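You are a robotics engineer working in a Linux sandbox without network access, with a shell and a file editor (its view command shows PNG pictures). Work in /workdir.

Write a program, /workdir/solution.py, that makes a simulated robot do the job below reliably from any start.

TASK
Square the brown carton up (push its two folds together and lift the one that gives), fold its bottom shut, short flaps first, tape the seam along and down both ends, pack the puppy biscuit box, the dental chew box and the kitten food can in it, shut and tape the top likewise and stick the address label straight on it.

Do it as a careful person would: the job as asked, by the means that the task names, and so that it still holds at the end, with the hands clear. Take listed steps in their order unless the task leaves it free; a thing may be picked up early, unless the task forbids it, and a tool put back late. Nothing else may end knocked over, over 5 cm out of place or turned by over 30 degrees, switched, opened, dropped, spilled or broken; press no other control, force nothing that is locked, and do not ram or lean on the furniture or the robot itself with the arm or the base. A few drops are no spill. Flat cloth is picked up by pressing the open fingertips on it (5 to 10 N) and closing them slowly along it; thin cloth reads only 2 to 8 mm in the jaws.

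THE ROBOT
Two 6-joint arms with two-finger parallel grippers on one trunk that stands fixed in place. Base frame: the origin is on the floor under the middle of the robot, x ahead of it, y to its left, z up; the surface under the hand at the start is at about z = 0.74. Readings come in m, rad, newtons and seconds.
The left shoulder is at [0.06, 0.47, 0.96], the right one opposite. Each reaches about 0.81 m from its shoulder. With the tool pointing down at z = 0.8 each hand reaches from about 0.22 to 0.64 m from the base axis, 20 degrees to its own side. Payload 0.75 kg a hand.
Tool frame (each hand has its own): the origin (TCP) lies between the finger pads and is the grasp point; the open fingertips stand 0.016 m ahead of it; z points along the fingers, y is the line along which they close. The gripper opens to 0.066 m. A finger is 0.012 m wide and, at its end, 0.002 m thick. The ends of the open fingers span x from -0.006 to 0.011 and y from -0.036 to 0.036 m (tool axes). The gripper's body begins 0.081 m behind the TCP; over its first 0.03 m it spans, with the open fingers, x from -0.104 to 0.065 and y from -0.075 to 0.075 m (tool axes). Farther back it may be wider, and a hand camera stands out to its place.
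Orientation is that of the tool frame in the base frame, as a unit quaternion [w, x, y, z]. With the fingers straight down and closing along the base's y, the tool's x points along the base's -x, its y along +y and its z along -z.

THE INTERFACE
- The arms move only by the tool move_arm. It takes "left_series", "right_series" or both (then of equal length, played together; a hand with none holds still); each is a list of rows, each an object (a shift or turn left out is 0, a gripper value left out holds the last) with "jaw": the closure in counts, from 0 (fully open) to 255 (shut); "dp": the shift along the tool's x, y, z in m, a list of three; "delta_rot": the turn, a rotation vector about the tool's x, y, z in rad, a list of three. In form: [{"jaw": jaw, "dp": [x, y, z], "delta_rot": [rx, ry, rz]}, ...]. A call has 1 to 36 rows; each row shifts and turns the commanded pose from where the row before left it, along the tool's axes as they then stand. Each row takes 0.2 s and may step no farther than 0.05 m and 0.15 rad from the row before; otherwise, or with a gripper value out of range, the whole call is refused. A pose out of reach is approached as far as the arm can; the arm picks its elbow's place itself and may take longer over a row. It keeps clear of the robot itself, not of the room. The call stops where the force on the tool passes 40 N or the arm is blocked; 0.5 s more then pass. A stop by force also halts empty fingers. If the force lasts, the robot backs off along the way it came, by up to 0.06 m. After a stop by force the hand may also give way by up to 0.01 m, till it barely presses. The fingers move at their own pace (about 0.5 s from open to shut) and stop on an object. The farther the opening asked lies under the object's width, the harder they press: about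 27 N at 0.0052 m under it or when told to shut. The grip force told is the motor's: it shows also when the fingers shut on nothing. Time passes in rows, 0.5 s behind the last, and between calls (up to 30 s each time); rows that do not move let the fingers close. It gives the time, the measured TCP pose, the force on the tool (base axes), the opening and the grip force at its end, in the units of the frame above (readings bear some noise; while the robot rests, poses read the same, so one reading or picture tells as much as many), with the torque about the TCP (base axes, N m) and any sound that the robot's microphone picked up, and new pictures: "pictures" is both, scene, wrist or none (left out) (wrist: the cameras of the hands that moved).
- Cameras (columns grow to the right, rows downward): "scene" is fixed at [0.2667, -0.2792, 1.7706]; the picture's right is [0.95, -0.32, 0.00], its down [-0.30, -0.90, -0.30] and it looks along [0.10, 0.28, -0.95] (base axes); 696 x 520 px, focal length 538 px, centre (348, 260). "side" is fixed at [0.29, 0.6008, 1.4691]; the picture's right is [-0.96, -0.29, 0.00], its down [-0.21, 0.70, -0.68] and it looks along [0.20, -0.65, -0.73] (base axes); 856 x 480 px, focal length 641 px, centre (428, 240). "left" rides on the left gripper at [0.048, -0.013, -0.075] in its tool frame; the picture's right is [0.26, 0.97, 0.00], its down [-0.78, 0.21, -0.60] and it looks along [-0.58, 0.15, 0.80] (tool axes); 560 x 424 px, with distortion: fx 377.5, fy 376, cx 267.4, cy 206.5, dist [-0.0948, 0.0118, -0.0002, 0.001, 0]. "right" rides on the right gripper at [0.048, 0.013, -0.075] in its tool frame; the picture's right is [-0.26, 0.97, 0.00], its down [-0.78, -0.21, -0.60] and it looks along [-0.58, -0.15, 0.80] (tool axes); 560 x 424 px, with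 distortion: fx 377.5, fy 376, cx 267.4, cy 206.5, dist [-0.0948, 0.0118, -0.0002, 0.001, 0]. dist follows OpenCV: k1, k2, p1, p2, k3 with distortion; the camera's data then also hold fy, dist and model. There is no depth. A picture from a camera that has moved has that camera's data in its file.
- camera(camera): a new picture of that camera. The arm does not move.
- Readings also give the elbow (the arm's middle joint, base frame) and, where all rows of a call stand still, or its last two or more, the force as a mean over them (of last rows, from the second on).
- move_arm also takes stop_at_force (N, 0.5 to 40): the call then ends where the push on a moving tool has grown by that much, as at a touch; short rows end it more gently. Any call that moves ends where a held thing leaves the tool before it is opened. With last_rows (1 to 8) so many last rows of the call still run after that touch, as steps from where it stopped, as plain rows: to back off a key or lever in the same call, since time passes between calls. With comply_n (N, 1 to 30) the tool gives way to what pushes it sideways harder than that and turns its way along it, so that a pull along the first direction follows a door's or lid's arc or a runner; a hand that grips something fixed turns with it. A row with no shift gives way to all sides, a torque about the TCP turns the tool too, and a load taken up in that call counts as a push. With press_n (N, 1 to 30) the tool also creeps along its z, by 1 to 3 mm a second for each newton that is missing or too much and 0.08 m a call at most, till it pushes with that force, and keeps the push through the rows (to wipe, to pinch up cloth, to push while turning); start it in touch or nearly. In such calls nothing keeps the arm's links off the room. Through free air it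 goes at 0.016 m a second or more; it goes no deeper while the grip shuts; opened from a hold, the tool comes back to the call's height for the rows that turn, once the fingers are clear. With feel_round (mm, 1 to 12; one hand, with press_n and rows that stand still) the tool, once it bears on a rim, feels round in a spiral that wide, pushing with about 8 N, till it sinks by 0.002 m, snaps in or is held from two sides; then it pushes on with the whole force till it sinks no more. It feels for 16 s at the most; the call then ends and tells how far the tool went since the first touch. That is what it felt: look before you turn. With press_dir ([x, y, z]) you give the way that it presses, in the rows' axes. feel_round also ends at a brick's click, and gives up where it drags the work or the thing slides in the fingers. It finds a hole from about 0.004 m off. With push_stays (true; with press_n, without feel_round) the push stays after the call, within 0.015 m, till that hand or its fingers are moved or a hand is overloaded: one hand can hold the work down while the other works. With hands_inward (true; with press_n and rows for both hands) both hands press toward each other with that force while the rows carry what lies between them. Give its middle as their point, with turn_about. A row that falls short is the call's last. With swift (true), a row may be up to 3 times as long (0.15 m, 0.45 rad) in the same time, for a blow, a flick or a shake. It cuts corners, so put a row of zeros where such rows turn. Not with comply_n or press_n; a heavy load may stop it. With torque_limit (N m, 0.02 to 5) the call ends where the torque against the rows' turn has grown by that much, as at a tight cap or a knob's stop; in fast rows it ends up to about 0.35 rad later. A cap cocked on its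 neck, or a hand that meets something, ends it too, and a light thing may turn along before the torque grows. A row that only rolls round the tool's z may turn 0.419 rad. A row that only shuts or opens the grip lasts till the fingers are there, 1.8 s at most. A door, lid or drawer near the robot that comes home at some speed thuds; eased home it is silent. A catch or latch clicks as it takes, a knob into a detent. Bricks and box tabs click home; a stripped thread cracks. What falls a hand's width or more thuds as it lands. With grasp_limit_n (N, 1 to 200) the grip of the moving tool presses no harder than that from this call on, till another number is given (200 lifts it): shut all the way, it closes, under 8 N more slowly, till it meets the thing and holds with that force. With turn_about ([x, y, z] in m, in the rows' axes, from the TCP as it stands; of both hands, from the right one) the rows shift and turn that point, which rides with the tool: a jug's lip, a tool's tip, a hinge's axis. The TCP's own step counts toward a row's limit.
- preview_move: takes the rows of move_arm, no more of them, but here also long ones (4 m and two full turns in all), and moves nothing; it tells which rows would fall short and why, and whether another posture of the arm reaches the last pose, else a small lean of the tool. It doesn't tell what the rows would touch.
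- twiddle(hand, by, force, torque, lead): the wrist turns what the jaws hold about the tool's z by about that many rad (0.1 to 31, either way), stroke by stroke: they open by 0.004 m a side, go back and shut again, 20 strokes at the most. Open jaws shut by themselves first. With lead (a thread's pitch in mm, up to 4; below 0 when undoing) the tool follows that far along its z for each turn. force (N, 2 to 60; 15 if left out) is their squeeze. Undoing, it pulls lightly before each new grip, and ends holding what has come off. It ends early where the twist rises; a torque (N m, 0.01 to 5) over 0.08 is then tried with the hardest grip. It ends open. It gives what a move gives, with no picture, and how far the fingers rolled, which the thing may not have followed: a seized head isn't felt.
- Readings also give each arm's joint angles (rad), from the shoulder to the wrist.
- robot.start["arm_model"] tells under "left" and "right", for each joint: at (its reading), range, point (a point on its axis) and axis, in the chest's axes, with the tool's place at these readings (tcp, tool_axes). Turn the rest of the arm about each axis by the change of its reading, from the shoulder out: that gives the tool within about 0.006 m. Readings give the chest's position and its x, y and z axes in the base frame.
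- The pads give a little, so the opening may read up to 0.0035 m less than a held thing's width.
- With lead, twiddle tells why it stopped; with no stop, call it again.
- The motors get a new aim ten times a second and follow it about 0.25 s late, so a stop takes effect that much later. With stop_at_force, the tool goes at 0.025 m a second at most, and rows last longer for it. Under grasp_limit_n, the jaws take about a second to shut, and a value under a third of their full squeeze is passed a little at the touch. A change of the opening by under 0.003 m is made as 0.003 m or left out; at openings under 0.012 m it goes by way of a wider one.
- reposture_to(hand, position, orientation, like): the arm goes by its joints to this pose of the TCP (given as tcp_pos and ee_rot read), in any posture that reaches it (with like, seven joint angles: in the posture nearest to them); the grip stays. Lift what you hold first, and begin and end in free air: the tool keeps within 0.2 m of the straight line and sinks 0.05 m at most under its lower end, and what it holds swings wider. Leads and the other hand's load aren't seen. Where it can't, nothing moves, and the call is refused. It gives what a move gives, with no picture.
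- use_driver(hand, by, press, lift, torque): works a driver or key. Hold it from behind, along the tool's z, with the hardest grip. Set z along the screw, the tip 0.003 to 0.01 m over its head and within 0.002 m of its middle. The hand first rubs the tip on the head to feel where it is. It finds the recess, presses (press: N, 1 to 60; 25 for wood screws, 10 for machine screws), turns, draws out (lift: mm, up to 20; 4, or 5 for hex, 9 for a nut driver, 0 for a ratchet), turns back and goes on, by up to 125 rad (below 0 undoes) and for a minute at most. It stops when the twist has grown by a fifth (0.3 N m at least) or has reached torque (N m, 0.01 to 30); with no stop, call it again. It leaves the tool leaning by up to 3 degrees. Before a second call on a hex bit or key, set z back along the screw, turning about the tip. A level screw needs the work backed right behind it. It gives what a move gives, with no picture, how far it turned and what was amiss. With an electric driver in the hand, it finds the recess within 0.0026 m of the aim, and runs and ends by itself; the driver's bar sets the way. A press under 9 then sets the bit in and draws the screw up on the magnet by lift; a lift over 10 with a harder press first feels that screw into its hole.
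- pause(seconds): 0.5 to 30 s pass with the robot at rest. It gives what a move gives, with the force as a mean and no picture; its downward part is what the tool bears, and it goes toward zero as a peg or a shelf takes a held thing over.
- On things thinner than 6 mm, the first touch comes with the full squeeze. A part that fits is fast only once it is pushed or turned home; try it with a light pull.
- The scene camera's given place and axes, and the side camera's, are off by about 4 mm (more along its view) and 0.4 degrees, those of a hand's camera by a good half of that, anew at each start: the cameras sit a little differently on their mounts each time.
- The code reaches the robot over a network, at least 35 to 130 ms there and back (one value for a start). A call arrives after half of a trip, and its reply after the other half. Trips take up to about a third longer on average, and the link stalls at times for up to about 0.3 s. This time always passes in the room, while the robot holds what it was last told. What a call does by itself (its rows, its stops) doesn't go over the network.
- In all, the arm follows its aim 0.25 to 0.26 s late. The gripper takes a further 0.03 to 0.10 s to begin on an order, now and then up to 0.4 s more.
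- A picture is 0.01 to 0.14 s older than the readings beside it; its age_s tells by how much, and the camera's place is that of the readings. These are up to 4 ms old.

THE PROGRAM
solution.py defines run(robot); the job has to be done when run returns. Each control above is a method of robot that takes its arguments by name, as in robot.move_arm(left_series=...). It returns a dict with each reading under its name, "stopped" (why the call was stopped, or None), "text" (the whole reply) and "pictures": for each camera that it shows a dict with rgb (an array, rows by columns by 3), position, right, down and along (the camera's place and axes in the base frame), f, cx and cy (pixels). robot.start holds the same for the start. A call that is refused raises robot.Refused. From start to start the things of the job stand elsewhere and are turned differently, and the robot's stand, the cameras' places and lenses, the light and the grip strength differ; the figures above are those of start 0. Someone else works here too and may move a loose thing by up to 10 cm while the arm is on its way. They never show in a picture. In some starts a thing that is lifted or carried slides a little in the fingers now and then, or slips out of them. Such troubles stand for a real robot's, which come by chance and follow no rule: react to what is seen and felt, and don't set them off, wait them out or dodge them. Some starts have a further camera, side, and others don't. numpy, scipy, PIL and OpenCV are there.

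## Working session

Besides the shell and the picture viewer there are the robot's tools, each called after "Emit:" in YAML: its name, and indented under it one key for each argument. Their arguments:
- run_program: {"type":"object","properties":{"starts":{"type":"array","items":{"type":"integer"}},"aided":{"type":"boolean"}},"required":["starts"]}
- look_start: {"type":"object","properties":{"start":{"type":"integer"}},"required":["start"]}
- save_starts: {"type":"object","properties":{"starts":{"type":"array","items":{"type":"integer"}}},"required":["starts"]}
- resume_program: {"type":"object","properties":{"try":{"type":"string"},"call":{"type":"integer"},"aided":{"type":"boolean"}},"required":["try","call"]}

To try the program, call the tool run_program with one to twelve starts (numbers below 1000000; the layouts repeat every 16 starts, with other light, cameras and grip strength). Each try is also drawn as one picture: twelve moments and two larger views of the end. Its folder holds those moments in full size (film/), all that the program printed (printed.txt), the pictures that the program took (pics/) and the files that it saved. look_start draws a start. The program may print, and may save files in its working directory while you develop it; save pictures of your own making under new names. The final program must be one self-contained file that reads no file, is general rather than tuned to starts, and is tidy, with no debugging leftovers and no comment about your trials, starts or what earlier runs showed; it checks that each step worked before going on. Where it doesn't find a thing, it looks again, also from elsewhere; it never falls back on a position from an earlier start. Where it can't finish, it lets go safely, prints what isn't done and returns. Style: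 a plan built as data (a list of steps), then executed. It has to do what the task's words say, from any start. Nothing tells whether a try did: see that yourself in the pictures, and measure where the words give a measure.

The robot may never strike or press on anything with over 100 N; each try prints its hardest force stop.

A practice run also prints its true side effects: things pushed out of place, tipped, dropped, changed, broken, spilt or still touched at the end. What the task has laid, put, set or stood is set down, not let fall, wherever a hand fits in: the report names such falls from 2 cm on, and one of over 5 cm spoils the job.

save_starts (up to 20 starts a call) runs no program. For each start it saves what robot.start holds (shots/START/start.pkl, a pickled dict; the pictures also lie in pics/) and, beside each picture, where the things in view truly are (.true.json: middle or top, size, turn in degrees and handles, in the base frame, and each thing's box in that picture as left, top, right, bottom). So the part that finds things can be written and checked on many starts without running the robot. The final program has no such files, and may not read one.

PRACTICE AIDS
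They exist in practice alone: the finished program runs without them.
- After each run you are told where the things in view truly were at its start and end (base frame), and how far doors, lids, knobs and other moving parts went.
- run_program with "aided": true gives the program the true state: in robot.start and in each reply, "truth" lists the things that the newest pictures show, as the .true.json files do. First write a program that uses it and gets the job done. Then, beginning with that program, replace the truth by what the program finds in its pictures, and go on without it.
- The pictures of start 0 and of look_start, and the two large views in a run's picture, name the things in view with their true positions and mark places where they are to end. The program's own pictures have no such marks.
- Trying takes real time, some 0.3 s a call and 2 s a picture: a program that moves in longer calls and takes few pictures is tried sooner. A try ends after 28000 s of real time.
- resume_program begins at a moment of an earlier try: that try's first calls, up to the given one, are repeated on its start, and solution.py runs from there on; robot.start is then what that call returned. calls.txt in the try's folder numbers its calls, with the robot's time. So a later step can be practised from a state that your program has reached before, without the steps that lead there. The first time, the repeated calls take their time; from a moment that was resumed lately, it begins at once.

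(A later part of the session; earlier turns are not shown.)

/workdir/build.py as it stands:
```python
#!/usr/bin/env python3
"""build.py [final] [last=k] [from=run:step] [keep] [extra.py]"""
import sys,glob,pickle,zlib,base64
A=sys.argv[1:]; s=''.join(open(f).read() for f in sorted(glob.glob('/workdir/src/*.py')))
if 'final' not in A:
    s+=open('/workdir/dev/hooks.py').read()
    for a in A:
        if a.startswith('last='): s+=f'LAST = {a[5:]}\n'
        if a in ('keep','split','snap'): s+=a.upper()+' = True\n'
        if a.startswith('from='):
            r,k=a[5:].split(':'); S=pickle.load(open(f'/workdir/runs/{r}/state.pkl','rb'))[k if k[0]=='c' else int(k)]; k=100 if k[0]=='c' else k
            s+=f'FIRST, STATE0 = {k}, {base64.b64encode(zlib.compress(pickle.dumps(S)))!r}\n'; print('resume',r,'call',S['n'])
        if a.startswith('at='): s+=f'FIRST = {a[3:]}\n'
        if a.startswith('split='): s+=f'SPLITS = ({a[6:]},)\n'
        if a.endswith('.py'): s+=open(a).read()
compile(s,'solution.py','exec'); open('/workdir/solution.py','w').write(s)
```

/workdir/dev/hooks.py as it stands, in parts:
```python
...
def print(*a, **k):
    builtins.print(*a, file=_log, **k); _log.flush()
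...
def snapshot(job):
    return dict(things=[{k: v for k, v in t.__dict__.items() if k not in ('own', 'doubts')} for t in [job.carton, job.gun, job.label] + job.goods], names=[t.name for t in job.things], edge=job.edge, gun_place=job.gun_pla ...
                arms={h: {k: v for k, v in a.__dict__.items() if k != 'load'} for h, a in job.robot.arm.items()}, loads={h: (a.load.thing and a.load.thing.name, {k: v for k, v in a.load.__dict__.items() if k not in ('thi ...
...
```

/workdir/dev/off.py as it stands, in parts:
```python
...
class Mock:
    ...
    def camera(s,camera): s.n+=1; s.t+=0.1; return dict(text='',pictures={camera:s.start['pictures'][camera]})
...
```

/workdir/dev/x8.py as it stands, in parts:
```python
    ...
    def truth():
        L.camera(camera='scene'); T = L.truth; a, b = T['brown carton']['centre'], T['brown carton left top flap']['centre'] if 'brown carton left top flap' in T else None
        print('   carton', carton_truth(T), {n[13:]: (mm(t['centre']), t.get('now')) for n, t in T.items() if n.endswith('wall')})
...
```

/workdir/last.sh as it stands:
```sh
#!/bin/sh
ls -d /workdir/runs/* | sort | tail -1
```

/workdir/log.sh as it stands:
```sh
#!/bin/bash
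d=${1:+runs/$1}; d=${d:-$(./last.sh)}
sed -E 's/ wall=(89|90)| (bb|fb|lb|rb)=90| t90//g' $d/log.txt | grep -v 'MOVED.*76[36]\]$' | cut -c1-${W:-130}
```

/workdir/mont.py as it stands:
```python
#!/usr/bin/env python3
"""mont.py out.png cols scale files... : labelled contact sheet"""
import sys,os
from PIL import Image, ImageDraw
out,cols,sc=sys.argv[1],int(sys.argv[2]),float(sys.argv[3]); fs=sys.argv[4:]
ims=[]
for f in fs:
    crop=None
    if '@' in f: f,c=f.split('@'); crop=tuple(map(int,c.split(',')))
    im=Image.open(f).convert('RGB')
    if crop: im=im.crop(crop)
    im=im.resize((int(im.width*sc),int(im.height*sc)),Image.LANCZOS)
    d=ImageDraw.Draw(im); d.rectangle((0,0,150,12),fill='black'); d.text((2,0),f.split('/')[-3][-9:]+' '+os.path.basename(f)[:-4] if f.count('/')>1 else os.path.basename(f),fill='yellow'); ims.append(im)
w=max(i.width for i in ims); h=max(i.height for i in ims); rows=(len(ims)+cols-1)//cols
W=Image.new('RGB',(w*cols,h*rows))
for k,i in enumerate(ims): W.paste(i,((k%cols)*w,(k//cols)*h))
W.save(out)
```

```bash
cd /workdir && cat src/b_arm.py; sed -n 1,40p src/a_base.py
```

```text
# ---------------------------------------------------------------- the arms

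HANDS = ("left", "right")
SIDE = {"left": 1, "right": -1}
OTHER = {"left": "right", "right": "left"}
SHOULDER = {hand: vec(0.06, 0.47 * side, 0.96) for hand, side in SIDE.items()}
MIRROR = {"left": vec(-1, 1, 1, -1, 1, -1), "right": np.ones(6)}
UPPER, UPPER_BEND, FORE, HAND, TIP = 0.3059, 0.1974, 0.3, 0.1998, 0.016
LIMITS = np.array([[-3.05, 3.05], [-1.81, 1.22], [0.26, 3.1], [-3.05, 3.05], [0.08, 2.19], [-3.05, 3.05]])
OPEN, SHUT, FULL_GRIP = 0.066, 0.0, 200
STIFFNESS = vec(80, 225, 165, 65, 85, 28)
FRICTION = vec(4.2, 4.0, 4.0, 2.0, 1.8, 4.8) / 1000
FRICTION_PER_LOAD = vec(0, 0.48, 0.4, 0, 0, 0)
SAG = np.array([[0, 11, 0, 0, 0, 0], [0, 24, 19, 0, 0, 0], [0, 19, 9, 35, 24, 0]]) / 1000
STAND = [block((-0.4, 0.175), (-0.62, 0.62), (0.7, 0.835))] + [drum(0.06, 0.47 * side, 0.075, (0.8, 1.0))
                                                                for side in SIDE.values()]
GRIPPER = {hand: [block((-0.035, 0.022), (-0.075, 0.075), (-0.098, -0.073)),
                  block((0.02, 0.063), (-0.013 * side - 0.014, -0.013 * side + 0.014), (-0.09, -0.068)),
                  block((-0.105, -0.04), (-0.027, 0.027), (-0.14, -0.097)),
                  block((-0.035, 0.032), (-0.032, 0.032), (-0.215, -0.098))] for hand, side in SIDE.items()}
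GRIPPER_SKIN = {hand: skin(parts, 0.017) for hand, parts in GRIPPER.items()}
LINK = [block((-0.035, 0.035), (-0.035, 0.035), (0, FORE))]
LINK_SKIN = skin(LINK, 0.04)
FINGER_SKIN = np.array([(x * min(0.003 + 0.32 * back, 0.023), y * min(0.002 + 0.37 * back, 0.025), TIP - back)
                        for back in np.arange(0, 0.09, 0.008) for x in (-1, 1) for y in (0, 1)])


def tip(point, R):
    """The tool pose with axes R whose fingertips are at the point."""
    return pose(np.asarray(point, float) - TIP * R[:, 2], R)


def fingers(opening):
    one = FINGER_SKIN + opening / 2 * Y
    return np.vstack([one, one * vec(1, -1, 1)])


def forward(hand, q):
    """Tool pose, elbow and wrist for six joint angles (counted as on the right arm)."""
    elbow = SHOULDER[hand] + UPPER * (rz(q[0]) @ ry(q[1] + UPPER_BEND))[:, 2]
    R = rz(q[0]) @ ry(q[1] + q[2])
    wrist = elbow + FORE * R[:, 2]
    R = R @ rz(q[3]) @ ry(q[4]) @ rz(q[5])
    return pose(wrist + HAND * R[:, 2], R), elbow, wrist


def solve(hand, T):
    """The joint angles for a tool pose, with the elbow up and the wrist bent forward, and how far they keep from
    their nearest limit: below 0 where the pose is out of reach."""
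    w = T[:3, 3] - HAND * T[:3, 2] - SHOULDER[hand]
    far = math.hypot(*w)
    d = min(max(far, 0.05), UPPER + FORE - 0.0001)
    q0 = math.atan2(w[1], w[0])
    lean = math.atan2(math.hypot(w[0], w[1]), w[2]) - math.acos((UPPER ** 2 + d * d - FORE ** 2) / (2 * UPPER * d))
    q1 = lean - UPPER_BEND
    q2 = math.acos((d * d - UPPER ** 2 - FORE ** 2) / (2 * UPPER * FORE)) + UPPER_BEND
    M = (rz(q0) @ ry(q1 + q2)).T @ T[:3, :3]
    q = vec(q0, q1, q2, math.atan2(M[1, 2], M[0, 2]), math.acos(min(1, max(-1, M[2, 2]))),
            math.atan2(M[2, 1], -M[2, 0]))
    return q, min((q - LIMITS[:, 0]).min(), (LIMITS[:, 1] - q).min()) - 10 * abs(far - d)


def posture(hand, T):
    q, slack = solve(hand, T)
    if slack <= 0:
        raise Failure(f"the {hand} arm cannot reach {T[:3, 3].round(3)}")
    return q


def links(hand, q):
    """The frames of the tool, the forearm and the upper arm."""
    T, elbow, wrist = forward(hand, q)
    level = rz(q[0])
    return T, pose(elbow, level @ ry(q[1] + q[2])), pose(SHOULDER[hand], level @ ry(q[1] + UPPER_BEND))


def arm_parts(hand, q, opening):
    T, fore, upper = links(hand, q)
    jaws = [block((-wide, wide), (-opening / 2 - wide, opening / 2 + wide), z)
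            for wide, z in ((0.012, (-0.012, TIP)), (0.024, (-0.073, -0.012)))]
    return placed(T, GRIPPER[hand] + jaws) + placed(fore, LINK) + placed(upper, LINK)


def arm_skin(hand, q, opening):
    """Points on the fingers, and on the rest of the hand and the forearm."""
    T, fore, _ = links(hand, q)
    return apply(T, fingers(opening)), np.vstack([apply(T, GRIPPER_SKIN[hand]), apply(fore, LINK_SKIN)])


def levers(hand, q):
    """The tool pose, the points where weights act and a function that gives the joint torques of a force."""
    T, elbow, wrist = forward(hand, q)
    level, fore = rz(q[0])[:, 1], rz(q[0]) @ ry(q[1] + q[2])
    axes = np.array([Z, level, level, fore[:, 2], (fore @ rz(q[3]))[:, 1], T[:3, 2]])
    pivots = np.array([SHOULDER[hand], SHOULDER[hand], elbow, wrist, wrist, wrist])
    return T, (elbow, wrist, T[:3, 3]), lambda point, force: (np.cross(axes, point - pivots)) @ force


def give(hand, q, load, push):
    """How far the joints must be commanded past where they are for the hand to push with a force."""
    T, _, torque = levers(hand, q)
    return torque(apply(T, load.touch), push) / STIFFNESS


class Load:
    """What a hand carries: a thing in whose frame the tool has the pose grip, and the point with which it touches."""

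    def __init__(self, thing=None, grip=np.eye(4), share=1.0, touch=None):
        self.thing, self.grip = thing, grip
        self.parts = placed(inv(grip), thing.own) if thing else []
        self.skin = skin(self.parts, 0.02) if thing else np.zeros((0, 3))
        self.mass, self.centre = (share * thing.mass, apply(inv(grip), thing.centre)) if thing else (0.0, 0 * Z)
        self.touch = TIP * Z if touch is None else apply(inv(grip), touch)


class Arm:
    """One soft arm. It leads each wanted pose by the sag and the friction of its joints, and by the wanted push."""

    def __init__(self, hand, reading):
        self.hand, self.opening, self.load, self.anchored = hand, OPEN, Load(), False
        self.zero, self.flex, self.play, self.way = np.zeros((4, 6))
        self.read(reading)
        self.sent = self.read_pose
        self.stay()

    def read(self, reading):
        h = self.hand
        w, x, y, z = reading[h + "_ee_rot"]
        self.read_pose = pose(reading[h + "_tcp_pos"], Rotation.from_quat([x, y, z, w]).as_matrix())
        self.joints = np.array(reading[h + "_joint angles"])[[0, 1, 3, 4, 5, 6]] * MIRROR[h]
        self.width = reading[h + "_width"]

    def weight_lag(self, q):
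        T, points, torque = levers(self.hand, q)
        lag = sum(sag * torque(point, Z) for sag, point in zip(SAG, points))
        return lag + torque(apply(T, self.load.centre), 9.81 * self.load.mass * Z) / STIFFNESS

    def error(self, lag):
        """How far the joints truly stand from their readings."""
        return self.zero - self.flex * lag - self.play * np.tanh(lag / 0.0005)

    @property
    def true_joints(self):
        return self.joints + self.error(self.weight_lag(self.joints))

    @property
    def pose(self):
        return forward(self.hand, self.true_joints)[0]

    @property
    def miss(self):
        """How far the point that touches stands from its goal."""
        return apply(self.pose, self.load.touch) - apply(self.goal, self.load.touch)

    def stay(self):
        """Want the pose that the arm has now."""
        self.q, self.goal, self.push, self.offset = self.true_joints, self.pose, np.zeros(3), np.zeros(3)

    def feel(self, steering=0.7):
        """From now on allow for where the surface truly is along the push, and steer against the miss across it."""
        way = self.push / max(np.linalg.norm(self.push), 1e-9)
        steered = self.offset - steering * self.miss
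        self.offset = np.clip(steered + way * (way @ (self.miss - steered)), -0.015, 0.015)

    def skin(self, q):
        return np.vstack([*arm_skin(self.hand, q, self.opening), apply(forward(self.hand, q)[0], self.load.skin)])

    def parts(self, q):
        return arm_parts(self.hand, q, self.opening) + placed(forward(self.hand, q)[0], self.load.parts)

    def lead(self, q, way, push):
        """The pose to command so that the joints come to q and the hand pushes as wanted."""
        lag = self.weight_lag(q)
        friction = way * (FRICTION + FRICTION_PER_LOAD * np.abs(lag))
        return forward(self.hand, q - self.error(lag) + lag + friction + give(self.hand, q, self.load, push))[0]

    def follow(self, stations):
        """The commanded poses and openings along a list of (pose, push, opening), and the state that they end in."""
        commands, q, way = [], self.q, self.way
        for T, push, opening in stations:
            last, wanted = q, shifted(T, self.offset)
            if max(gap(forward(self.hand, q)[0], wanted)) > 1e-6:
                q = posture(self.hand, wanted)
            if np.abs(q - last).max() > 1.5:
                raise Failure(f"the {self.hand} wrist would have to swing round")
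            way = np.clip(way + (q - last) / 0.002, -1, 1)
            commands.append((self.lead(q, way, push), opening))
        return commands, (T, q, way, push)


def route(arm, goal, obstacles, margin=0.03):
    """Joint angles at the corners of a way to the goal posture that keeps clear of the obstacles."""
    solid, random = Solid(obstacles), np.random.default_rng(0)
    ends = np.minimum(solid.distances(arm.skin(arm.q)), solid.distances(arm.skin(goal)))
    needed = np.minimum(margin, ends - 0.002 - 0.15 * np.abs(ends))

    def free(q):
        ahead = UPPER * math.sin(q[1] + UPPER_BEND) + FORE * math.sin(q[1] + q[2])
        return ahead > 0.03 and q[1] + q[2] > 1.1 and (solid.distances(arm.skin(q)) >= needed).all()

    def clear(a, b):
        steps = np.linspace(0, 1, int(np.abs(b - a).max() / 0.05) + 2)[1:-1]
        return all(free(a + s * (b - a)) for s in random.permutation(steps))

    if clear(arm.q, goal):
        return [arm.q, goal]
    trees = [[arm.q]], [[goal]]
    for attempt in range(1500):
        wish = arm.q + random.random(6) * (goal - arm.q) + random.normal(size=6) * (0.2 + attempt / 1000)
        wish = np.clip(wish, LIMITS[:, 0] + 0.1, LIMITS[:, 1] - 0.1)
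        grown, other = trees[attempt % 2], trees[1 - attempt % 2]
        near = min(grown, key=lambda way: np.abs(way[-1] - wish).sum())
        new = near[-1] + (wish - near[-1]) * min(1, 0.7 / np.abs(wish - near[-1]).max())
        if not (free(new) and clear(near[-1], new)):
            continue
        grown.append(near + [new])
        near = min(other, key=lambda way: np.abs(way[-1] - new).sum())
        if clear(new, near[-1]):
            corners = (grown[-1] + near[::-1])[::-1 if attempt % 2 else 1]
            way = corners[:1]
            while len(corners) > 1:
                reach = next(k for k in range(len(corners) - 1, 0, -1) if k == 1 or clear(corners[0], corners[k]))
                corners = corners[reach:]
                way.append(corners[0])
            return way
    raise Failure(f"the {arm.hand} arm finds no free way")


def paced(hand, corners, pace):
    """Joint angles, one set for each row, along the corners of a way."""
    rows = []
    for a, b in zip(corners, corners[1:]):
        fine = np.linspace(a, b, int(np.abs(b - a).max() / 0.02) + 2)
        poses = [forward(hand, q)[0] for q in fine]
        gaps = np.array([gap(A, B) for A, B in zip(poses, poses[1:])]) / vec(0.042, 0.13)
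        length = np.append(0, np.cumsum(np.maximum(gaps.max(1), np.abs(fine[1] - fine[0]).max() / 0.2))) / pace
        marks = np.linspace(0, length[-1], math.ceil(length[-1] + 1e-9) + 1)[1:]
        rows += [a + s * (b - a) for s in np.interp(marks, length, np.linspace(0, 1, len(fine)))] + [b]
    return rows[:-1]


def path_from(start, poses):
    """The poses of a way; they are given as one pose, as a list of poses or as a shift."""
    if not isinstance(poses, np.ndarray):
        return [start, *poses]
    return [start, poses if poses.ndim == 2 else shifted(start, poses)]


def lay_out(stations, left=(), right=(), push=None, jaws=None, speed=0.025, turn=0.1, dwell=0):
    """Add a leg to the hands' stations, one for each row.

    The hands go together through their poses, at a speed and a turn per row, and then rest for some rows.
    push gives a hand the force (N) that it is to exert from now on, jaws its opening (m).
    """
    paths = {hand: path_from(stations[hand][-1][0], poses) for hand, poses in zip(HANDS, (left, right))}
    count = max(2, *map(len, paths.values())) + dwell
    paths = {hand: path + path[-1:] * (count - len(path)) for hand, path in paths.items()}
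    pushes = {hand: (way[-1][1], np.asarray((push or {}).get(hand, way[-1][1]), float))
              for hand, way in stations.items()}
    openings = {hand: (jaws or {}).get(hand, way[-1][2]) for hand, way in stations.items()}
    for k in range(count - 1):
        rows = max(max(d / speed, a / turn) for d, a in [gap(path[k], path[k + 1]) for path in paths.values()])
        if k == 0:
            rows = max(rows, *(np.linalg.norm(b - a) / 3 for a, b in pushes.values()))
        rows = max(1, math.ceil(rows - 1e-4))
        for s, (hand, (a, b)) in itertools.product(np.arange(1, rows + 1) / rows, pushes.items()):
            stations[hand].append((between(paths[hand][k], paths[hand][k + 1], s), b if k else a + s * (b - a),
                                   openings[hand]))


class Robot:
    """Both arms. Each call has rows for both, since an idle hand would let its push go."""

    def __init__(self, link):
        self.link, self.heard, self.grip_limit = link, "", FULL_GRIP
        self.arm = {hand: Arm(hand, link.start) for hand in HANDS}
        self.left, self.right = self.arm["left"], self.arm["right"]

    def call(self, control, **arguments):
        try:
            reading = getattr(self.link, control)(**arguments)
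        except self.link.Refused as refusal:
            raise Failure(f"the robot refused a move ({refusal})") from refusal
        for arm in self.arm.values():
            arm.read(reading)
        self.heard += reading["text"]
        return reading

    def move(self, *legs, may_stop=False):
        """Carry out legs (see lay_out) in one sweep. Returns whether they ran to their end."""
        stations = {hand: [(arm.goal, arm.push, arm.opening)] for hand, arm in self.arm.items()}
        for leg in legs:
            lay_out(stations, **leg)
        commands, ends = zip(*(self.arm[hand].follow(stations[hand][1:]) for hand in HANDS))
        stopped = self.play(commands)
        for (hand, arm), end in zip(self.arm.items(), ends):
            if not stopped:
                arm.goal, arm.q, arm.way, arm.push = end
                continue
            arm.sent, arm.anchored = arm.read_pose, False
            if any(hand in leg or hand in leg.get("push", ()) for leg in legs):
                arm.stay()
        if stopped and not may_stop:
            raise Failure(f"a move was stopped ({stopped})")
        return not stopped

    def play(self, commands):
        """Send both hands' commanded poses and openings as rows. Returns why they were stopped, or None."""
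        rows = [[(arm.sent, arm.opening) for arm in self.arm.values()]]
        for row in zip(*commands):
            pairs = [(A, B, opening) for (A, _), (B, opening) in zip(rows[-1], row)]
            pieces = math.ceil(max(max(d / 0.049, a / 0.148, 1) for d, a in [gap(A, B) for A, B, _ in pairs]))
            rows += [[(between(A, B, (k + 1) / pieces), opening) for A, B, opening in pairs] for k in range(pieces)]
        for first in range(0, len(rows) - 1, 36):
            series = {}
            for arm, own in zip(self.arm.values(), zip(*rows[first:first + 37])):
                steps = [(inv(A) @ B, opening) for (A, _), (B, opening) in zip(own, own[1:])]
                series[arm.hand + "_series"] = [
                    {"jaw": round(255 * (1 - opening / OPEN)), "dp": D[:3, 3].round(7).tolist(),
                     "delta_rot": rotvec(D[:3, :3]).round(7).tolist()} for D, opening in steps]
                arm.sent, arm.opening = own[-1]
            reading = self.call("move_arm", grasp_limit_n=self.grip_limit, **series)
            if reading["stopped"] or "approached as far" in reading["text"]:
                return reading["stopped"] or "out of reach"
        return None

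    def anchor(self, hand):
        """In free air: go to the goal by the joints, after which the commanded pose is known exactly."""
        arm = self.arm[hand]
        arm.push, arm.anchored = np.zeros(3), True
        arm.sent = arm.lead(arm.q, arm.way, arm.push)
        x, y, z, w = Rotation.from_matrix(arm.sent[:3, :3]).as_quat().tolist()
        self.call("reposture_to", hand=hand, position=arm.sent[:3, 3].tolist(), orientation=[w, x, y, z],
                  like=np.insert(arm.q * MIRROR[hand], 2, 0.0).tolist())

    def travel(self, obstacles, goals, jaws=None):
        """Take hands through free air to their goals, round the obstacles and each other."""
        ends, rows = {hand: posture(hand, T) for hand, T in goals.items()}, {}
        order = sorted(ends, key=lambda hand: -self.apart({hand: ends[hand]}))
        for hand in order:
            arm, other = self.arm[hand], self.arm[OTHER[hand]]
            arm.offset, arm.opening = np.zeros(3), (jaws or {}).get(hand, arm.opening)
            beside = other.parts(ends[other.hand] if other.hand in rows else other.q)
            rows[hand] = paced(hand, route(arm, ends[hand], obstacles + beside), 0.5 if arm.load.parts else 1)
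        together = all(self.apart({hand: way[min(k, len(way) - 1)] for hand, way in rows.items()}) > 0.04
                       for k in range(max(map(len, rows.values()))))
        for hands in [order] if together else [[hand] for hand in order]:
            self.move(dict({hand: [forward(hand, q)[0] for q in rows[hand]] for hand in hands}, speed=1, turn=1))
        for hand in order:
            arm = self.arm[hand]
            if (not arm.anchored or np.linalg.norm(arm.miss) > 0.015) and not self.arm[OTHER[hand]].push.any():
                self.anchor(hand)

    def apart(self, joints):
        """The room between the arms, with some of them at other joint angles."""
        left, right = (joints.get(hand, self.arm[hand].q) for hand in HANDS)
        return Solid(self.right.parts(right)).distances(self.left.skin(left)).min()
"""Squares up a flat carton, shuts and tapes its bottom, packs it, shuts and tapes its top and labels it."""
import copy
import functools
import itertools
import math
from collections import namedtuple

import cv2
import numpy as np
from scipy.ndimage import gaussian_filter1d, maximum_filter1d
from scipy.spatial.transform import Rotation

# ---------------------------------------------------------------- geometry

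X, Y, Z = np.eye(3)
TABLE = 0.74
rad, deg = np.radians, np.degrees


class Failure(Exception):
    """Something could not be done."""


def vec(*a):
    return np.array(a, float)


def unit(v):
    v = np.asarray(v, float)
    return v / np.linalg.norm(v, axis=-1, keepdims=True)


def rot(v):
    return cv2.Rodrigues(np.asarray(v, float))[0]


def rotvec(R):
    return Rotation.from_matrix(R).as_rotvec()
```

```bash
cd /workdir && cat src/d_things.py | sed -n 1,200p
```

```text
# ---------------------------------------------------------------- the things and how they are found

LONG, WIDE, HIGH, FLAP, BOARD = 0.24, 0.17, 0.101, 0.086, 0.004
SHORT_HINGE, LONG_HINGE = 0.047, 0.051
TAPE_TAIL = 0.045
ROLLER, ROLLER_RADIUS = vec(0.238, -0.031, 0.029), 0.0125
LABEL_LENGTH, LABEL_WIDTH, FEEDER_HEIGHT = 0.114, 0.076, 0.075
CHANCE, FINEST = 0.2, 0.0007
CORNERS = np.array(list(itertools.product((-1, 1), repeat=3)) * 2)
OCTAGONS = np.array([(math.cos(a), math.sin(a), z) for a in np.arange(8) * math.pi / 4 for z in (-1, 1)])


class Thing:
    """A rigid thing that stands at the state x, y, yaw. It looks the same after each period of yaw.

    Its halo is room round its thin parts that the hands keep out of.
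    """

    def __init__(self, name, parts, period, sure=0.45, mass=0.1, centre=(0, 0, 0.02), halo=()):
        self.name, self.own, self.period, self.sure, self.mass, self.centre = name, parts, period, sure, mass, centre
        self.state, self.lift, self.spread = None, 0.0, vec(0.008, 0.008, 0.1 if period else 0)
        self.doubts, self.halo = [], halo

    def shape(self, state):
        return placed(shifted(spot(*state[:3]), self.lift * Z), self.own)

    def variants(self, state):
        """Other states worth a try, too far off to be reached by small changes."""
        return []

    @property
    def parts(self):
        return [] if self.state is None else self.shape(self.state)

    @property
    def frame(self):
        return spot(*self.state[:3])

    def move_to(self, T):
        self.state[:3] = T[0, 3], T[1, 3], math.atan2(T[1, 0], T[0, 0])

    def at(self, x, y, yaw):
        """The same thing at another place."""
        other = copy.deepcopy(self)
        other.state[:3] = x, y, yaw
        return other

    def fall(self, T, lift):
        """It has dropped from about the pose T on to something lift high."""
        self.doubt()
        self.move_to(T)
        self.lift = lift

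    def doubt(self):
        """Before its state is changed: till it is seen again, it may also have stayed as it is."""
        doubts, self.doubts = self.doubts, []
        self.doubts = [copy.deepcopy(self)] + doubts


class Good(Thing):
    """A box or a can that is to be packed, if it can be, at the slot (x, y) of the carton."""

    def __init__(self, name, size, colour, slot):
        (x, y, z), self.size, self.colour, self.slot = vec(*size) / 2, vec(*size), colour, slot
        if x == y:
            super().__init__(name, [drum(0, 0, x, (0, 1.3 * z), colour), drum(0, 0, x, (1.3 * z, 2 * z))], 0, 0.6)
        else:
            super().__init__(name, [block((-x, x), (-y, y), (0, 2 * z), colour)], math.pi)

    def fall(self, T, lift):
        """A box may have landed on its side."""
        super().fall(T, lift)
        if self.period:
            self.doubts.append(Good(self.name, self.size[[0, 2, 1]], self.colour, self.slot))
            self.doubts[-1].state, self.doubts[-1].lift = self.state.copy(), lift


class Carton(Thing):
    """The state is x, y, yaw, the angle between its walls and the angles of the upper flaps.

    Walls and flaps are counted round from the +x end, so the even ones are the short ones.
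    """

    def __init__(self):
        super().__init__("brown carton", None, 2 * math.pi)
        self.stance, self.loose = "lying", ()
        self.spread = vec(0.008, 0.008, 0.06, 0, 0, 0, 0, 0)

    @property
    def middle(self):
        """The height of the middle of the walls while it stands."""
        return LONG_HINGE + (FLAP if self.stance == "on flaps" else BOARD / 2)

    @property
    def top(self):
        """The height of its shut top."""
        return self.middle + LONG_HINGE + BOARD / 2

    def body(self, state):
        if self.stance != "lying":
            return shifted(spot(*state[:3]), self.middle * Z)
        return spot(*state[:3]) @ pose(R=rx(math.pi / 2)) @ pose(WIDE / 2 * rz(state[3])[:, 0] + BOARD * Y)

    def shape(self, state):
        a, b = LONG / 2 * X, WIDE / 2 * rz(state[3])[:, 0]
        lower, parts = math.pi / 2 if self.stance == "on bottom" else 0, []
        for k, (centre, along) in enumerate(((a, b), (b, -a), (-a, -b), (-b, a))):
            half = np.linalg.norm(along)
            wall = pose(centre, rz(math.atan2(along[1], along[0]))) @ pose(-BOARD / 2 * Y)
            parts.append(Part(wall, vec(half, BOARD / 2, HIGH / 2), "card", False))
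            for up, angle in ((1, state[4 + k]), (-1, lower)):
                hinge = wall @ pose(up * (LONG_HINGE if k % 2 else SHORT_HINGE) * Z, rx(-up * angle))
                parts.append(Part(hinge @ pose(up * FLAP / 2 * Z), vec(half - 0.003, BOARD / 2, FLAP / 2), "card", False))
        return placed(self.body(state), parts)

    def flap(self, k, angle=None):
        """The part that is an upper flap, as it stands or at an angle in degrees."""
        return self.shape(self.state if angle is None else np.where(np.arange(8) == 4 + k, rad(angle), self.state))[3 * k + 1]

    def expect(self, flaps=None, skew=None, loose=()):
        """Tell the angles (degrees) that it should have now, and for some of them the others that they may have."""
        if flaps is not None:
            self.state[4:] = rad(flaps)
        if skew is not None:
            self.state[3] = rad(skew)
        self.loose, self.spread[3:] = loose, 0
        for k, _ in loose:
            self.spread[k] = 0.06 if k == 3 else 0.12

    def surrounds(self, point):
        x, y, _ = apply(inv(self.frame), point)
        return self.stance == "on bottom" and abs(x) < LONG / 2 and abs(y) < WIDE / 2

    def variants(self, state):
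        return [[np.where(np.arange(8) == k, rad(angle), state) for angle in angles] for k, angles in self.loose
                if angles]


def gun():
    return Thing("tape gun", placed(pose(0.029 * Z), [
        block((-0.055, 0.072), (-0.011, 0.011), (-0.014, 0.014), "red"),
        drum(0.132, 0.030, 0.054, (-0.024, 0.024), "orange"), drum(0.132, 0.030, 0.037, (-0.024, 0.026), "red"),
        drum(ROLLER[0], ROLLER[1], ROLLER_RADIUS, (-0.025, 0.025), "dark")]),
        2 * math.pi, mass=0.45, centre=(0.12, 0.02, 0.029))


def label():
    x, y, z = LABEL_LENGTH / 2, LABEL_WIDTH / 2, FEEDER_HEIGHT
    return Thing("address label", [block((-x, x), (-y, y), (z, z + 0.0005), "white"),
                                   block((-0.033, 0.085), (-0.06, 0.06), (0, z), "dark")], 2 * math.pi, 0.3,
                 halo=[block((-x - 0.009, x), (-y - 0.009, y + 0.009), (z - 0.013, z + 0.013)),
                       block((-0.04, 0.092), (-0.067, 0.067), (0, z + 0.007))])


def outline(solid, eye):
    """Points along the parts' edges: the part's number, and the point and the edge's direction in its frame."""
    step, found = np.clip(solid.half.max() / 12, 0.004, 0.009), []
    for k, half in enumerate(solid.half):
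        edges = []
        if solid.round[k]:
            angles = np.linspace(0, 2 * math.pi, math.ceil(2 * math.pi * half[0] / step), endpoint=False)
            ring = np.column_stack([np.cos(angles), np.sin(angles), 0 * angles])
            edges += [((ring + up * Z) * half, np.cross(Z, ring)) for up in (-1, 1)]
            x, y, _ = apply(inv(solid.T[k]), eye)
            flank = math.acos(min(1, half[0] / math.hypot(x, y)))
            lines = [(2, rz(math.atan2(y, x) + side * flank)[:, 0]) for side in (-1, 1)]
        else:
            lines = [(axis, np.roll(vec(0, u, v), axis)) for axis in range(3) for u in (-1, 1) for v in (-1, 1)]
        for axis, corner in lines:
            count, way = int(2 * half[axis] / step), np.eye(3)[axis]
            marks = (2 * np.arange(count)[:, None] + 1) / max(count, 1) - 1
            edges.append(((corner + marks * way) * half, np.tile(way, (count, 1))))
        points, ways = (np.vstack(column) for column in zip(*edges))
        found.append((np.full(len(points), k), points, ways))
    return (np.concatenate(column) for column in zip(*found))


def evidence(view, solids, others, reach):
    """For each edge point of solids[0] in sight: how much the picture looks like that edge at each step across it,
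    and by how many steps the edge moves across in the further solids. A step is a pixel, or more from close by."""
    solid, eye = solids[0], view.T[:3, 3]
    part, local, way = outline(solid, eye)
    points = np.einsum("nij,nj->ni", solid.T[part, :3, :3], local) + solid.T[part, :3, 3]
    px, far = view.project(points), np.linalg.norm(points - eye, axis=1)
    along = view.project(points + 0.001 * np.einsum("nij,nj->ni", solid.T[part, :3, :3], way)) - px
    keep = (sample(view.clear, px[None])[0] > 0) & ((points - eye) @ view.T[:3, 2] > 0.02)
    keep &= np.linalg.norm(along, axis=1) * far > 0.0003 * view.f[0]
    for blocker in [solid] + others:
        keep[keep] = blocker.entries(eye, unit(points[keep] - eye)).min(0) > far[keep] - 0.0006
    if keep.sum() < 4:
        return None
    grain = max(1, FINEST * view.f[0] / np.median(far[keep]))
    part, local, px, along = part[keep], local[keep], px[keep], grain * unit(along[keep])
    across = along @ np.array([[0, 1], [-1, 0]])
    moves = [((view.project(np.einsum("nij,nj->ni", s.T[part, :3, :3], local) + s.T[part, :3, 3]) - px) * across).sum(1)
             / grain ** 2 for s in solids]
    line = px[:, None] + np.arange(-reach - 3, reach + 4)[:, None] * across[:, None]
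    tone = np.log(sum(sample(view.rgb, line + shift * along[:, None]).astype(np.float32) for shift in (-1.5, 0, 1.5)) + 60)
```

```bash
cd /workdir && for s in 3 4 6 8; do echo == $s; W=170 ./log.sh 124_start$s | awk '/STEP 1/{p=1} /STEP 2/{exit} p{print}' | grep -A7 'plan squaring' | head -9 | cut -c1-150; done; for s in 0 11 12 2; do echo == $s;  W=170 ./log.sh 124_start$s | awk '/STEP 1/{p=1} /STEP 2/{exit} p{print}' | grep -B9 -m1 -E 'wall=[1-9][0-9]' | cut -c1-150; done
```

```text
== 3
  plan squaring 2.2 along:-0.02 left_tilt:15 slide:0.05
  see[33] brown carton q0.59/1 [365,-192] [92,178,0,0,0,0] err[-8,-3,0] -0.3 | C[373,-189,742] y-88 t0 wall=2.0 
   .[34] l[382,-61,763] m[0,0,1] F[0,0,2] w0 r[394,-471,775] m[0,0,0] F[1,0,1] w40 C[373,-189,742] y-88 t0 wall=2.0  
   .[35] l[382,-61,741] m[0,2,-2] F[-2,5,7] w0 r[394,-473,748] m[-1,-1,1] F[-3,0,11] w39 C[373,-189,742] y-88 t0 wall=2.0  
   .[36] l[382,-61,741] m[0,2,-3] F[-6,12,11] w0 r[394,-473,748] m[-1,-1,2] F[-2,-1,2] w40 C[373,-189,742] y-88 t0 wall=2.0  
   .[37] l[382,-70,743] m[2,-2,-2] F[-3,13,2] w0 r[394,-462,755] m[0,1,3] F[3,-8,-2] w42 C[374,-191,742] y-88 t0 wall=2.0  
   .[38] l[382,-70,743] m[4,-4,1] F[-3,24,1] w0 r[394,-462,755] m[0,1,3] F[2,-20,-2] w44 C[375,-192,742] y-88 t0 wall=2.1  
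   .[39] l[382,-70,743] m[4,-5,1] F[-2,28,1] w0 r[393,-461,773] m[-1,0,4] F[2,-23,0] w45 C[375,-194,743] y-88 t0 wall=8  
--
== 4
  plan squaring 0.6 along:0.02 right_tilt:15 left_roll:-1
  see[43] brown carton q0.67/1 [431,-9] [94,178,0,0,0,0] err[2,1,0] -0.6 | C[428,-10,742] y-85 t0 wall=2.0 
   .[44] l[402,119,763] m[1,1,0] F[0,0,1] w0 r[431,-290,774] m[-1,0,0] F[1,0,2] w40 C[428,-10,742] y-85 t0 wall=2.0  
   .[45] l[402,119,741] m[0,2,0] F[-5,7,12] w0 r[431,-292,747] m[-2,1,4] F[-15,-6,21] w39 C[428,-10,742] y-85 t0 wall=2.0  
   .[46] l[402,119,741] m[1,2,1] F[-9,12,17] w0 r[431,-292,747] m[-2,1,4] F[-3,0,0] w39 C[428,-10,742] y-85 t0 wall=2.0  
   .[47] l[402,110,743] m[-1,-2,0] F[-4,12,2] w0 r[430,-282,754] m[4,-1,4] F[-2,-11,2] w41 C[428,-11,742] y-85 t0 wall=2.0  
   .[48] l[402,110,743] m[1,-2,1] F[-5,26,1] w0 r[430,-282,754] m[5,-1,5] F[0,-24,2] w43 C[428,-11,742] y-85 t0 wall=2.0  
   .[49] l[402,110,743] m[1,-3,1] F[-5,25,1] w0 r[430,-280,771] m[5,-1,7] F[1,-21,-1] w43 C[429,-12,742] y-85 t0 wall=9  
--
== 6
  plan squaring 4.5 along:0.02 left_tilt:15 slide:0.05
  see[33] brown carton q0.49/3 [380,-170] [89,178,0,0,0,0] err[9,2,0] 1.3 | C[372,-172,742] y-92 t0 wall=2.0 
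   .[34] l[361,-40,763] m[-2,0,0] F[0,1,2] w0 r[356,-451,775] m[0,0,0] F[2,0,1] w40 C[372,-172,742] y-92 t0 wall=2.0  
   .[35] l[361,-40,741] m[0,0,1] F[-5,7,10] w0 r[356,-453,748] m[-3,1,0] F[-4,-1,9] w39 C[372,-172,742] y-92 t0 wall=2.0  
   .[36] l[361,-40,741] m[1,-1,1] F[0,0,1] w0 r[356,-453,748] m[-3,0,0] F[-8,0,14] w39 C[372,-172,742] y-92 t0 wall=2.0  
   .[37] l[361,-49,743] m[2,2,0] F[-2,14,1] w0 r[356,-442,755] m[4,-1,2] F[1,-10,-2] w42 C[371,-175,742] y-91 t0 wall=2.0  
   .[38] l[361,-49,743] m[2,-1,3] F[-2,24,1] w0 r[356,-442,755] m[3,-2,2] F[0,-22,-2] w44 C[371,-176,742] y-91 t0 wall=2.0  
   .[39] l[361,-49,743] m[3,-2,3] F[-3,30,2] w0 r[356,-440,773] m[3,-3,1] F[0,-24,-1] w44 C[371,-177,742] y-92 t0 wall=8  
--
== 8
  plan squaring 5.8 along:0.035 left_tilt:15 left_roll:-1
  see[43] brown carton q0.75/1 [428,-100] [96,178,0,0,0,0] err[-1,0,0] -0.2 | C[430,-99,742] y-84 t0 wall=2.0 
   .[44] l[380,26,763] m[-1,0,-2] F[1,0,1] w0 r[422,-382,775] m[1,0,0] F[0,0,2] w40 C[430,-99,742] y-84 t0 wall=2.0  
   .[45] l[380,26,741] m[-1,2,-3] F[-3,6,8] w0 r[422,-384,748] m[-2,1,-1] F[-1,0,6] w40 C[430,-99,742] y-84 t0 wall=2.0  
   .[46] l[380,26,741] m[-1,1,-3] F[-11,17,18] w0 r[422,-384,748] m[-1,0,-1] F[-3,-1,8] w39 C[430,-99,742] y-84 t0 wall=2.0  
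   .[47] l[381,17,743] m[4,-1,-2] F[-5,14,4] w0 r[421,-373,755] m[5,-2,3] F[4,-10,-2] w41 C[431,-103,742] y-84 t0 wall=2.0  
   .[48] l[381,17,743] m[6,-3,-1] F[-4,24,2] w0 r[421,-373,755] m[4,-3,3] F[4,-22,-1] w44 C[432,-105,742] y-85 t0 wall=2.0  
   .[49] l[381,17,743] m[7,-4,0] F[-5,26,2] w0 r[421,-372,773] m[4,-4,2] F[4,-23,-1] w43 C[432,-106,742] y-85 t0 wall=8  
--
== 0
  plan scripts 1.5 slide:0.07
  plan squaring 1.5 slide:0.07
  see[75] brown carton q0.58/1 [463,-110] [98,178,0,0,0,0] err[3,3,-1] 0.8 | C[461,-112,742] y-83 t0 wall=2.0 
   .[76] l[445,19,763] m[0,0,-1] F[0,0,2] w0 r[501,-388,777] m[0,3,-1] F[-1,0,1] w41 C[461,-112,742] y-83 t0 wall=2.0  
   .[77] l[445,19,741] m[-2,0,1] F[-6,7,11] w0 r[501,-390,748] m[-4,-1,0] F[-6,-1,9] w40 C[461,-112,742] y-83 t0 wall=2.0  
   .[78] l[445,19,741] m[-1,-1,0] F[-6,6,9] w0 r[501,-390,748] m[-3,-2,0] F[-10,-2,13] w40 C[461,-112,742] y-83 t0 wall=2.0  
   .[79] l[446,10,743] m[3,-2,2] F[-2,10,1] w0 r[499,-379,757] m[4,4,1] F[5,-9,-2] w42 C[462,-112,742] y-83 t0 wall=2.0  
   .[80] l[446,10,743] m[4,-3,2] F[-5,21,0] w0 r[499,-379,757] m[4,2,2] F[5,-20,-2] w43 C[463,-113,743] y-84 t1 wall=2.3  
   .[81] l[446,10,743] m[5,-4,3] F[-7,27,0] w0 r[499,-377,775] m[2,2,-1] F[3,-21,-1] w43 C[462,-114,743] y-84 t1 wall=7  
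   .[82] l[446,10,743] m[3,-3,1] F[-5,12,0] w0 r[496,-357,838] m[6,2,5] F[1,-8,0] w41 C[463,-114,742] y-83 t0 wall=31  
== 11
  plan scripts 2.5 along:0.035 left_roll:-1 slide:0.05
  plan squaring 2.5 along:0.035 left_roll:-1 slide:0.05
  see[64] brown carton q0.69/1 [355,-171] [104,179,0,0,0,0] err[8,1,-1] 0.4 | C[347,-172,742] y-76 t0 wall=2.0 
   .[65] l[289,-54,763] m[1,0,2] F[0,0,1] w0 r[391,-451,777] m[1,-2,-1] F[1,0,1] w40 C[347,-172,742] y-76 t0 wall=2.0  thud
   .[66] l[289,-54,741] m[-3,2,-2] F[-2,9,9] w0 r[391,-453,748] m[0,1,0] F[0,0,2] w40 C[347,-172,742] y-76 t0 wall=2.0  
   .[67] l[289,-54,741] m[-2,-1,-2] F[-4,7,8] w0 r[391,-453,748] m[-1,1,-1] F[-1,0,1] w40 C[347,-172,742] y-76 t0 wall=2.0  
   .[68] l[291,-62,743] m[4,-3,-2] F[-5,14,1] w0 r[389,-443,757] m[1,0,0] F[4,-9,0] w41 C[348,-174,742] y-76 t0 wall=2.0  
   .[69] l[291,-62,743] m[5,-4,-2] F[-6,24,0] w0 r[389,-443,757] m[1,0,1] F[7,-22,-1] w44 C[349,-175,742] y-76 t0 wall=2.1  
   .[70] l[291,-62,743] m[5,-5,-2] F[-7,28,0] w0 r[388,-441,775] m[-1,-2,2] F[7,-23,0] w44 C[349,-176,742] y-76 t0 wall=8  
   .[71] l[291,-62,743] m[4,-5,-3] F[-2,10,2] w0 r[383,-421,838] m[2,-2,1] F[2,-10,2] w41 C[348,-176,742] y-76 t0 wall=30  
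== 12
  plan scripts 2.1 along:0.035 left_tilt:15 left_roll:-1 slide:0.05
  plan squaring 2.1 along:0.035 left_tilt:15 left_roll:-1 slide:0.05
  see[107] brown carton q0.74/1 [460,-74] [97,180,0,0,0,0] err[-3,-2,-2] 0.3 | C[463,-72,742] y-83 t0 wall=2.0 
   .[108] l[409,50,763] m[0,-3,-1] F[0,0,1] w0 r[461,-357,777] m[-1,-2,3] F[1,0,0] w40 C[463,-72,742] y-83 t0 wall=2.0  
   .[109] l[409,50,741] m[-1,4,-3] F[-3,3,4] w0 r[461,-359,748] m[-2,0,-3] F[-6,-2,10] w40 C[463,-72,742] y-83 t0 wall=2.0  
   .[110] l[409,50,741] m[0,2,-3] F[-9,12,14] w0 r[461,-359,748] m[-2,0,-3] F[-9,-1,12] w39 C[463,-72,742] y-83 t0 wall=2.0  
   .[111] l[410,41,743] m[2,-1,-5] F[-5,12,2] w0 r[460,-348,757] m[6,-1,-1] F[4,-9,-2] w41 C[464,-75,742] y-83 t0 wall=2.0  
   .[112] l[410,41,743] m[4,-2,-4] F[-7,25,2] w0 r[460,-348,757] m[6,-2,-1] F[4,-21,-2] w44 C[465,-77,742] y-83 t0 wall=2.2  
   .[113] l[410,41,743] m[5,-3,-2] F[-6,25,0] w0 r[460,-346,775] m[6,-3,-2] F[4,-22,0] w44 C[466,-77,743] y-83 t0 wall=8  
   .[114] l[410,41,743] m[2,-5,-4] F[-1,10,-1] w0 r[457,-326,838] m[9,-3,1] F[1,-10,2] w41 C[465,-79,742] y-82 t0 wall=32  
== 2
  plan scripts 3.9 along:0.035 right_tilt:25 left_roll:-1 slide:0.03
  plan squaring 3.9 along:0.035 right_tilt:25 left_roll:-1 slide:0.03
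  see[134] brown carton q0.63/1 [400,-153] [91,179,0,0,0,0] err[-9,-5,-1] -0.6 | C[409,-148,742] y-88 t0 wall=2.0 
   .[135] l[362,-24,763] m[1,-1,0] F[1,-1,1] w0 r[369,-434,772] m[-3,0,-2] F[-1,0,1] w41 C[409,-148,742] y-88 t0 wall=2.0  
   .[136] l[362,-24,741] m[-2,2,-2] F[-1,3,4] w0 r[369,-436,745] m[0,1,5] F[-16,-4,30] w39 C[409,-148,742] y-88 t0 wall=2.0  
   .[137] l[362,-24,741] m[-2,1,-3] F[-5,9,10] w0 r[369,-436,745] m[-1,1,5] F[-2,2,2] w40 C[409,-148,742] y-88 t0 wall=2.0  
   .[138] l[362,-33,743] m[2,-4,-2] F[-3,12,1] w0 r[369,-425,752] m[2,-1,6] F[2,-9,-3] w42 C[409,-152,742] y-88 t0 wall=2.0  
   .[139] l[362,-33,743] m[4,-5,0] F[-4,25,2] w0 r[369,-425,752] m[1,0,5] F[1,-21,-2] w44 C[410,-152,742] y-88 t0 wall=2.0  
   .[140] l[362,-33,743] m[5,-5,-1] F[-2,25,1] w0 r[369,-424,770] m[1,-1,6] F[2,-23,-1] w43 C[410,-153,742] y-89 t0 wall=8  
   .[141] l[362,-33,743] m[4,-5,-2] F[0,12,4] w0 r[367,-403,833] m[5,-2,8] F[1,-10,2] w41 C[409,-154,742] y-88 t0 wall=31  
```

```bash
cd /workdir && cat > dev/x9.py <<'EOF'
def experiment(job):
    for c in ('scene', 'side', 'left', 'right'):
        try: job.robot.link.camera(camera=c)
        except Exception as e: print(e)
    for n, t in job.robot.link.truth.items():
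        if 'carton' in n: print(n, t.get('centre'), t.get('now'), t.get('tilt'))
EOF
./build.py from=124_start0:c55 dev/x9.py
```

```text
resume 124_start0 call 55
```

Emit:
resume_program:
  try: "124_start0"
  call: 55
  aided: true

```text
start 0: the program crashed; ended at 120 s after 4 calls; force stops 0; side effects: wj carton is still touched; wj carton left is still touched; picture: runs/127_start0/film.png
truly, at the start (base frame, m): brown carton middle [0.46, -0.113, 0.742], turned -90.0 degrees; puppy biscuit box middle [0.445, 0.137, 0.759], turned -86.0 degrees; brown carton inside top [0.415, -0.113, 0.828], turned -90.0 degrees; dental chew box middle [0.316, 0.192, 0.756], turned 68.0 degrees; kitten food can middle [0.369, 0.095, 0.759], turned -88.0 degrees; address label middle [0.575, 0.147, 0.815], turned -90.0 degrees; brown carton left bottom flap middle [0.37, -0.077, 0.749], turned to 0.0 degrees (shut 90.0, open 0.0); brown carton front bottom flap middle [0.366, -0.113, 0.742], turned to 0.0 degrees (shut 90.0, open 0.0); brown carton left wall middle [0.46, -0.077, 0.749], turned to 2.0 degrees (shut 90.0, open 0.0); orange ball middle [0.327, 0.301, 0.762], turned -90.0 degrees; brown carton back bottom flap middle [0.366, -0.282, 0.752], turned to 0.0 degrees (shut 90.0, open 0.0); blue ball middle [0.389, 0.301, 0.762], turned -90.0 degrees; brown carton back wall middle [0.46, -0.282, 0.752], turned to 178.0 degrees (shut 90.0, open 0.0); brown carton left top flap middle [0.55, -0.077, 0.749], turned to 0.0 degrees (shut 90.0, open 0.0); brown carton front top flap middle [0.554, -0.113, 0.742], turned to 0.0 degrees (shut 90.0, open 0.0); thumb nut middle [0.47, 0.27, 0.747], turned -90.0 degrees
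truly, at the end (base frame, m): brown carton middle [0.429, -0.182, 0.748], turned -75.0 degrees; puppy biscuit box middle [0.445, 0.137, 0.759], turned -86.0 degrees; brown carton inside top [0.387, -0.197, 0.834], turned -75.0 degrees; dental chew box middle [0.316, 0.192, 0.756], turned 68.0 degrees; kitten food can middle [0.369, 0.095, 0.759], turned -88.0 degrees; address label middle [0.575, 0.147, 0.815], turned -90.0 degrees; brown carton back bottom flap middle [0.381, -0.37, 0.751], turned to 0.0 degrees (shut 90.0, open 0.0); brown carton back wall middle [0.471, -0.347, 0.751], turned to 178.0 degrees (shut 90.0, open 0.0); brown carton left wall middle [0.42, -0.148, 0.756], turned to 2.0 degrees (shut 90.0, open 0.0); brown carton left bottom flap middle [0.333, -0.171, 0.756], turned to 0.0 degrees (shut 90.0, open 0.0); brown carton front bottom flap middle [0.338, -0.205, 0.748], turned to -0.0 degrees (shut 90.0, open 0.0); brown carton left top flap middle [0.507, -0.126, 0.756], turned to 0.0 degrees (shut 90.0, open 0.0); brown carton back top flap middle [0.562, -0.323, 0.751], turned to 0.0 degrees (shut 90.0, open 0.0); red tape gun middle [0.479, -0.526, 0.769], turned 2.0 degrees; brown carton front top flap middle [0.52, -0.158, 0.748], turned to -0.0 degrees (shut 90.0, open 0.0); label feeder middle [0.601, 0.147, 0.777], turned -90.0 degrees
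truly, parts that move: brown carton left bottom flap turns from 90 (shut) to 0 (open) degrees: 0 at the start, 0 to 0 on the way, 0 at the end; brown carton front bottom flap turns from 90 (shut) to 0 (open) degrees: 0 at the start, 0 to 0 on the way, -0 at the end; brown carton left wall turns from 90 (shut) to 0 (open) degrees: 2 at the start, 2 to 2.1 on the way, 2 at the end; brown carton back bottom flap turns from 90 (shut) to 0 (open) degrees: 0 at the start, 0 to 0 on the way, 0 at the end; brown carton back wall turns from 90 (shut) to 0 (open) degrees: 178 at the start, 177.9 to 178 on the way, 178 at the end; brown carton left top flap turns from 90 (shut) to 0 (open) degrees: 0 at the start, 0 to 0 on the way, 0 at the end; brown carton front top flap turns from 90 (shut) to 0 (open) degrees: 0 at the start, 0 to 0 on the way, -0 at the end; brown carton back top flap turns from 90 (shut) to 0 (open) degrees: 0 at the start, 0 to 0 on the way, 0 at the end
Traceback (most recent call last):
  File "solution.py", line 2306, in run
    pickle.dump({**states, **MARKS}, open('state.pkl', 'wb'))
    ~~~~~~~~~~~^^^^^^^^^^^^^^^^^^^^^^^^^^^^^^^^^^^^^^^^^^^^^^
_pickle.PicklingError: Can't pickle <class '<run_path>.Part'>: import of module '<run_path>' failed
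```

```bash
cd /workdir; sed -i "s/if k not in ('own', 'doubts')} for t in/if k not in ('own', 'doubts', 'halo')} for t in/" dev/hooks.py; ls runs/127_start0/pics; ./mont.py v/m.png 2 1 runs/127_start0/pics/*side*.png runs/127_start0/pics/*left*.png runs/127_start0/pics/*right*.png runs/127_start0/pics/*scene*.png
```

```text
070_scene.json
070_scene.png
071_side.json
071_side.png
072_left.json
072_left.png
073_right.json
073_right.png
```

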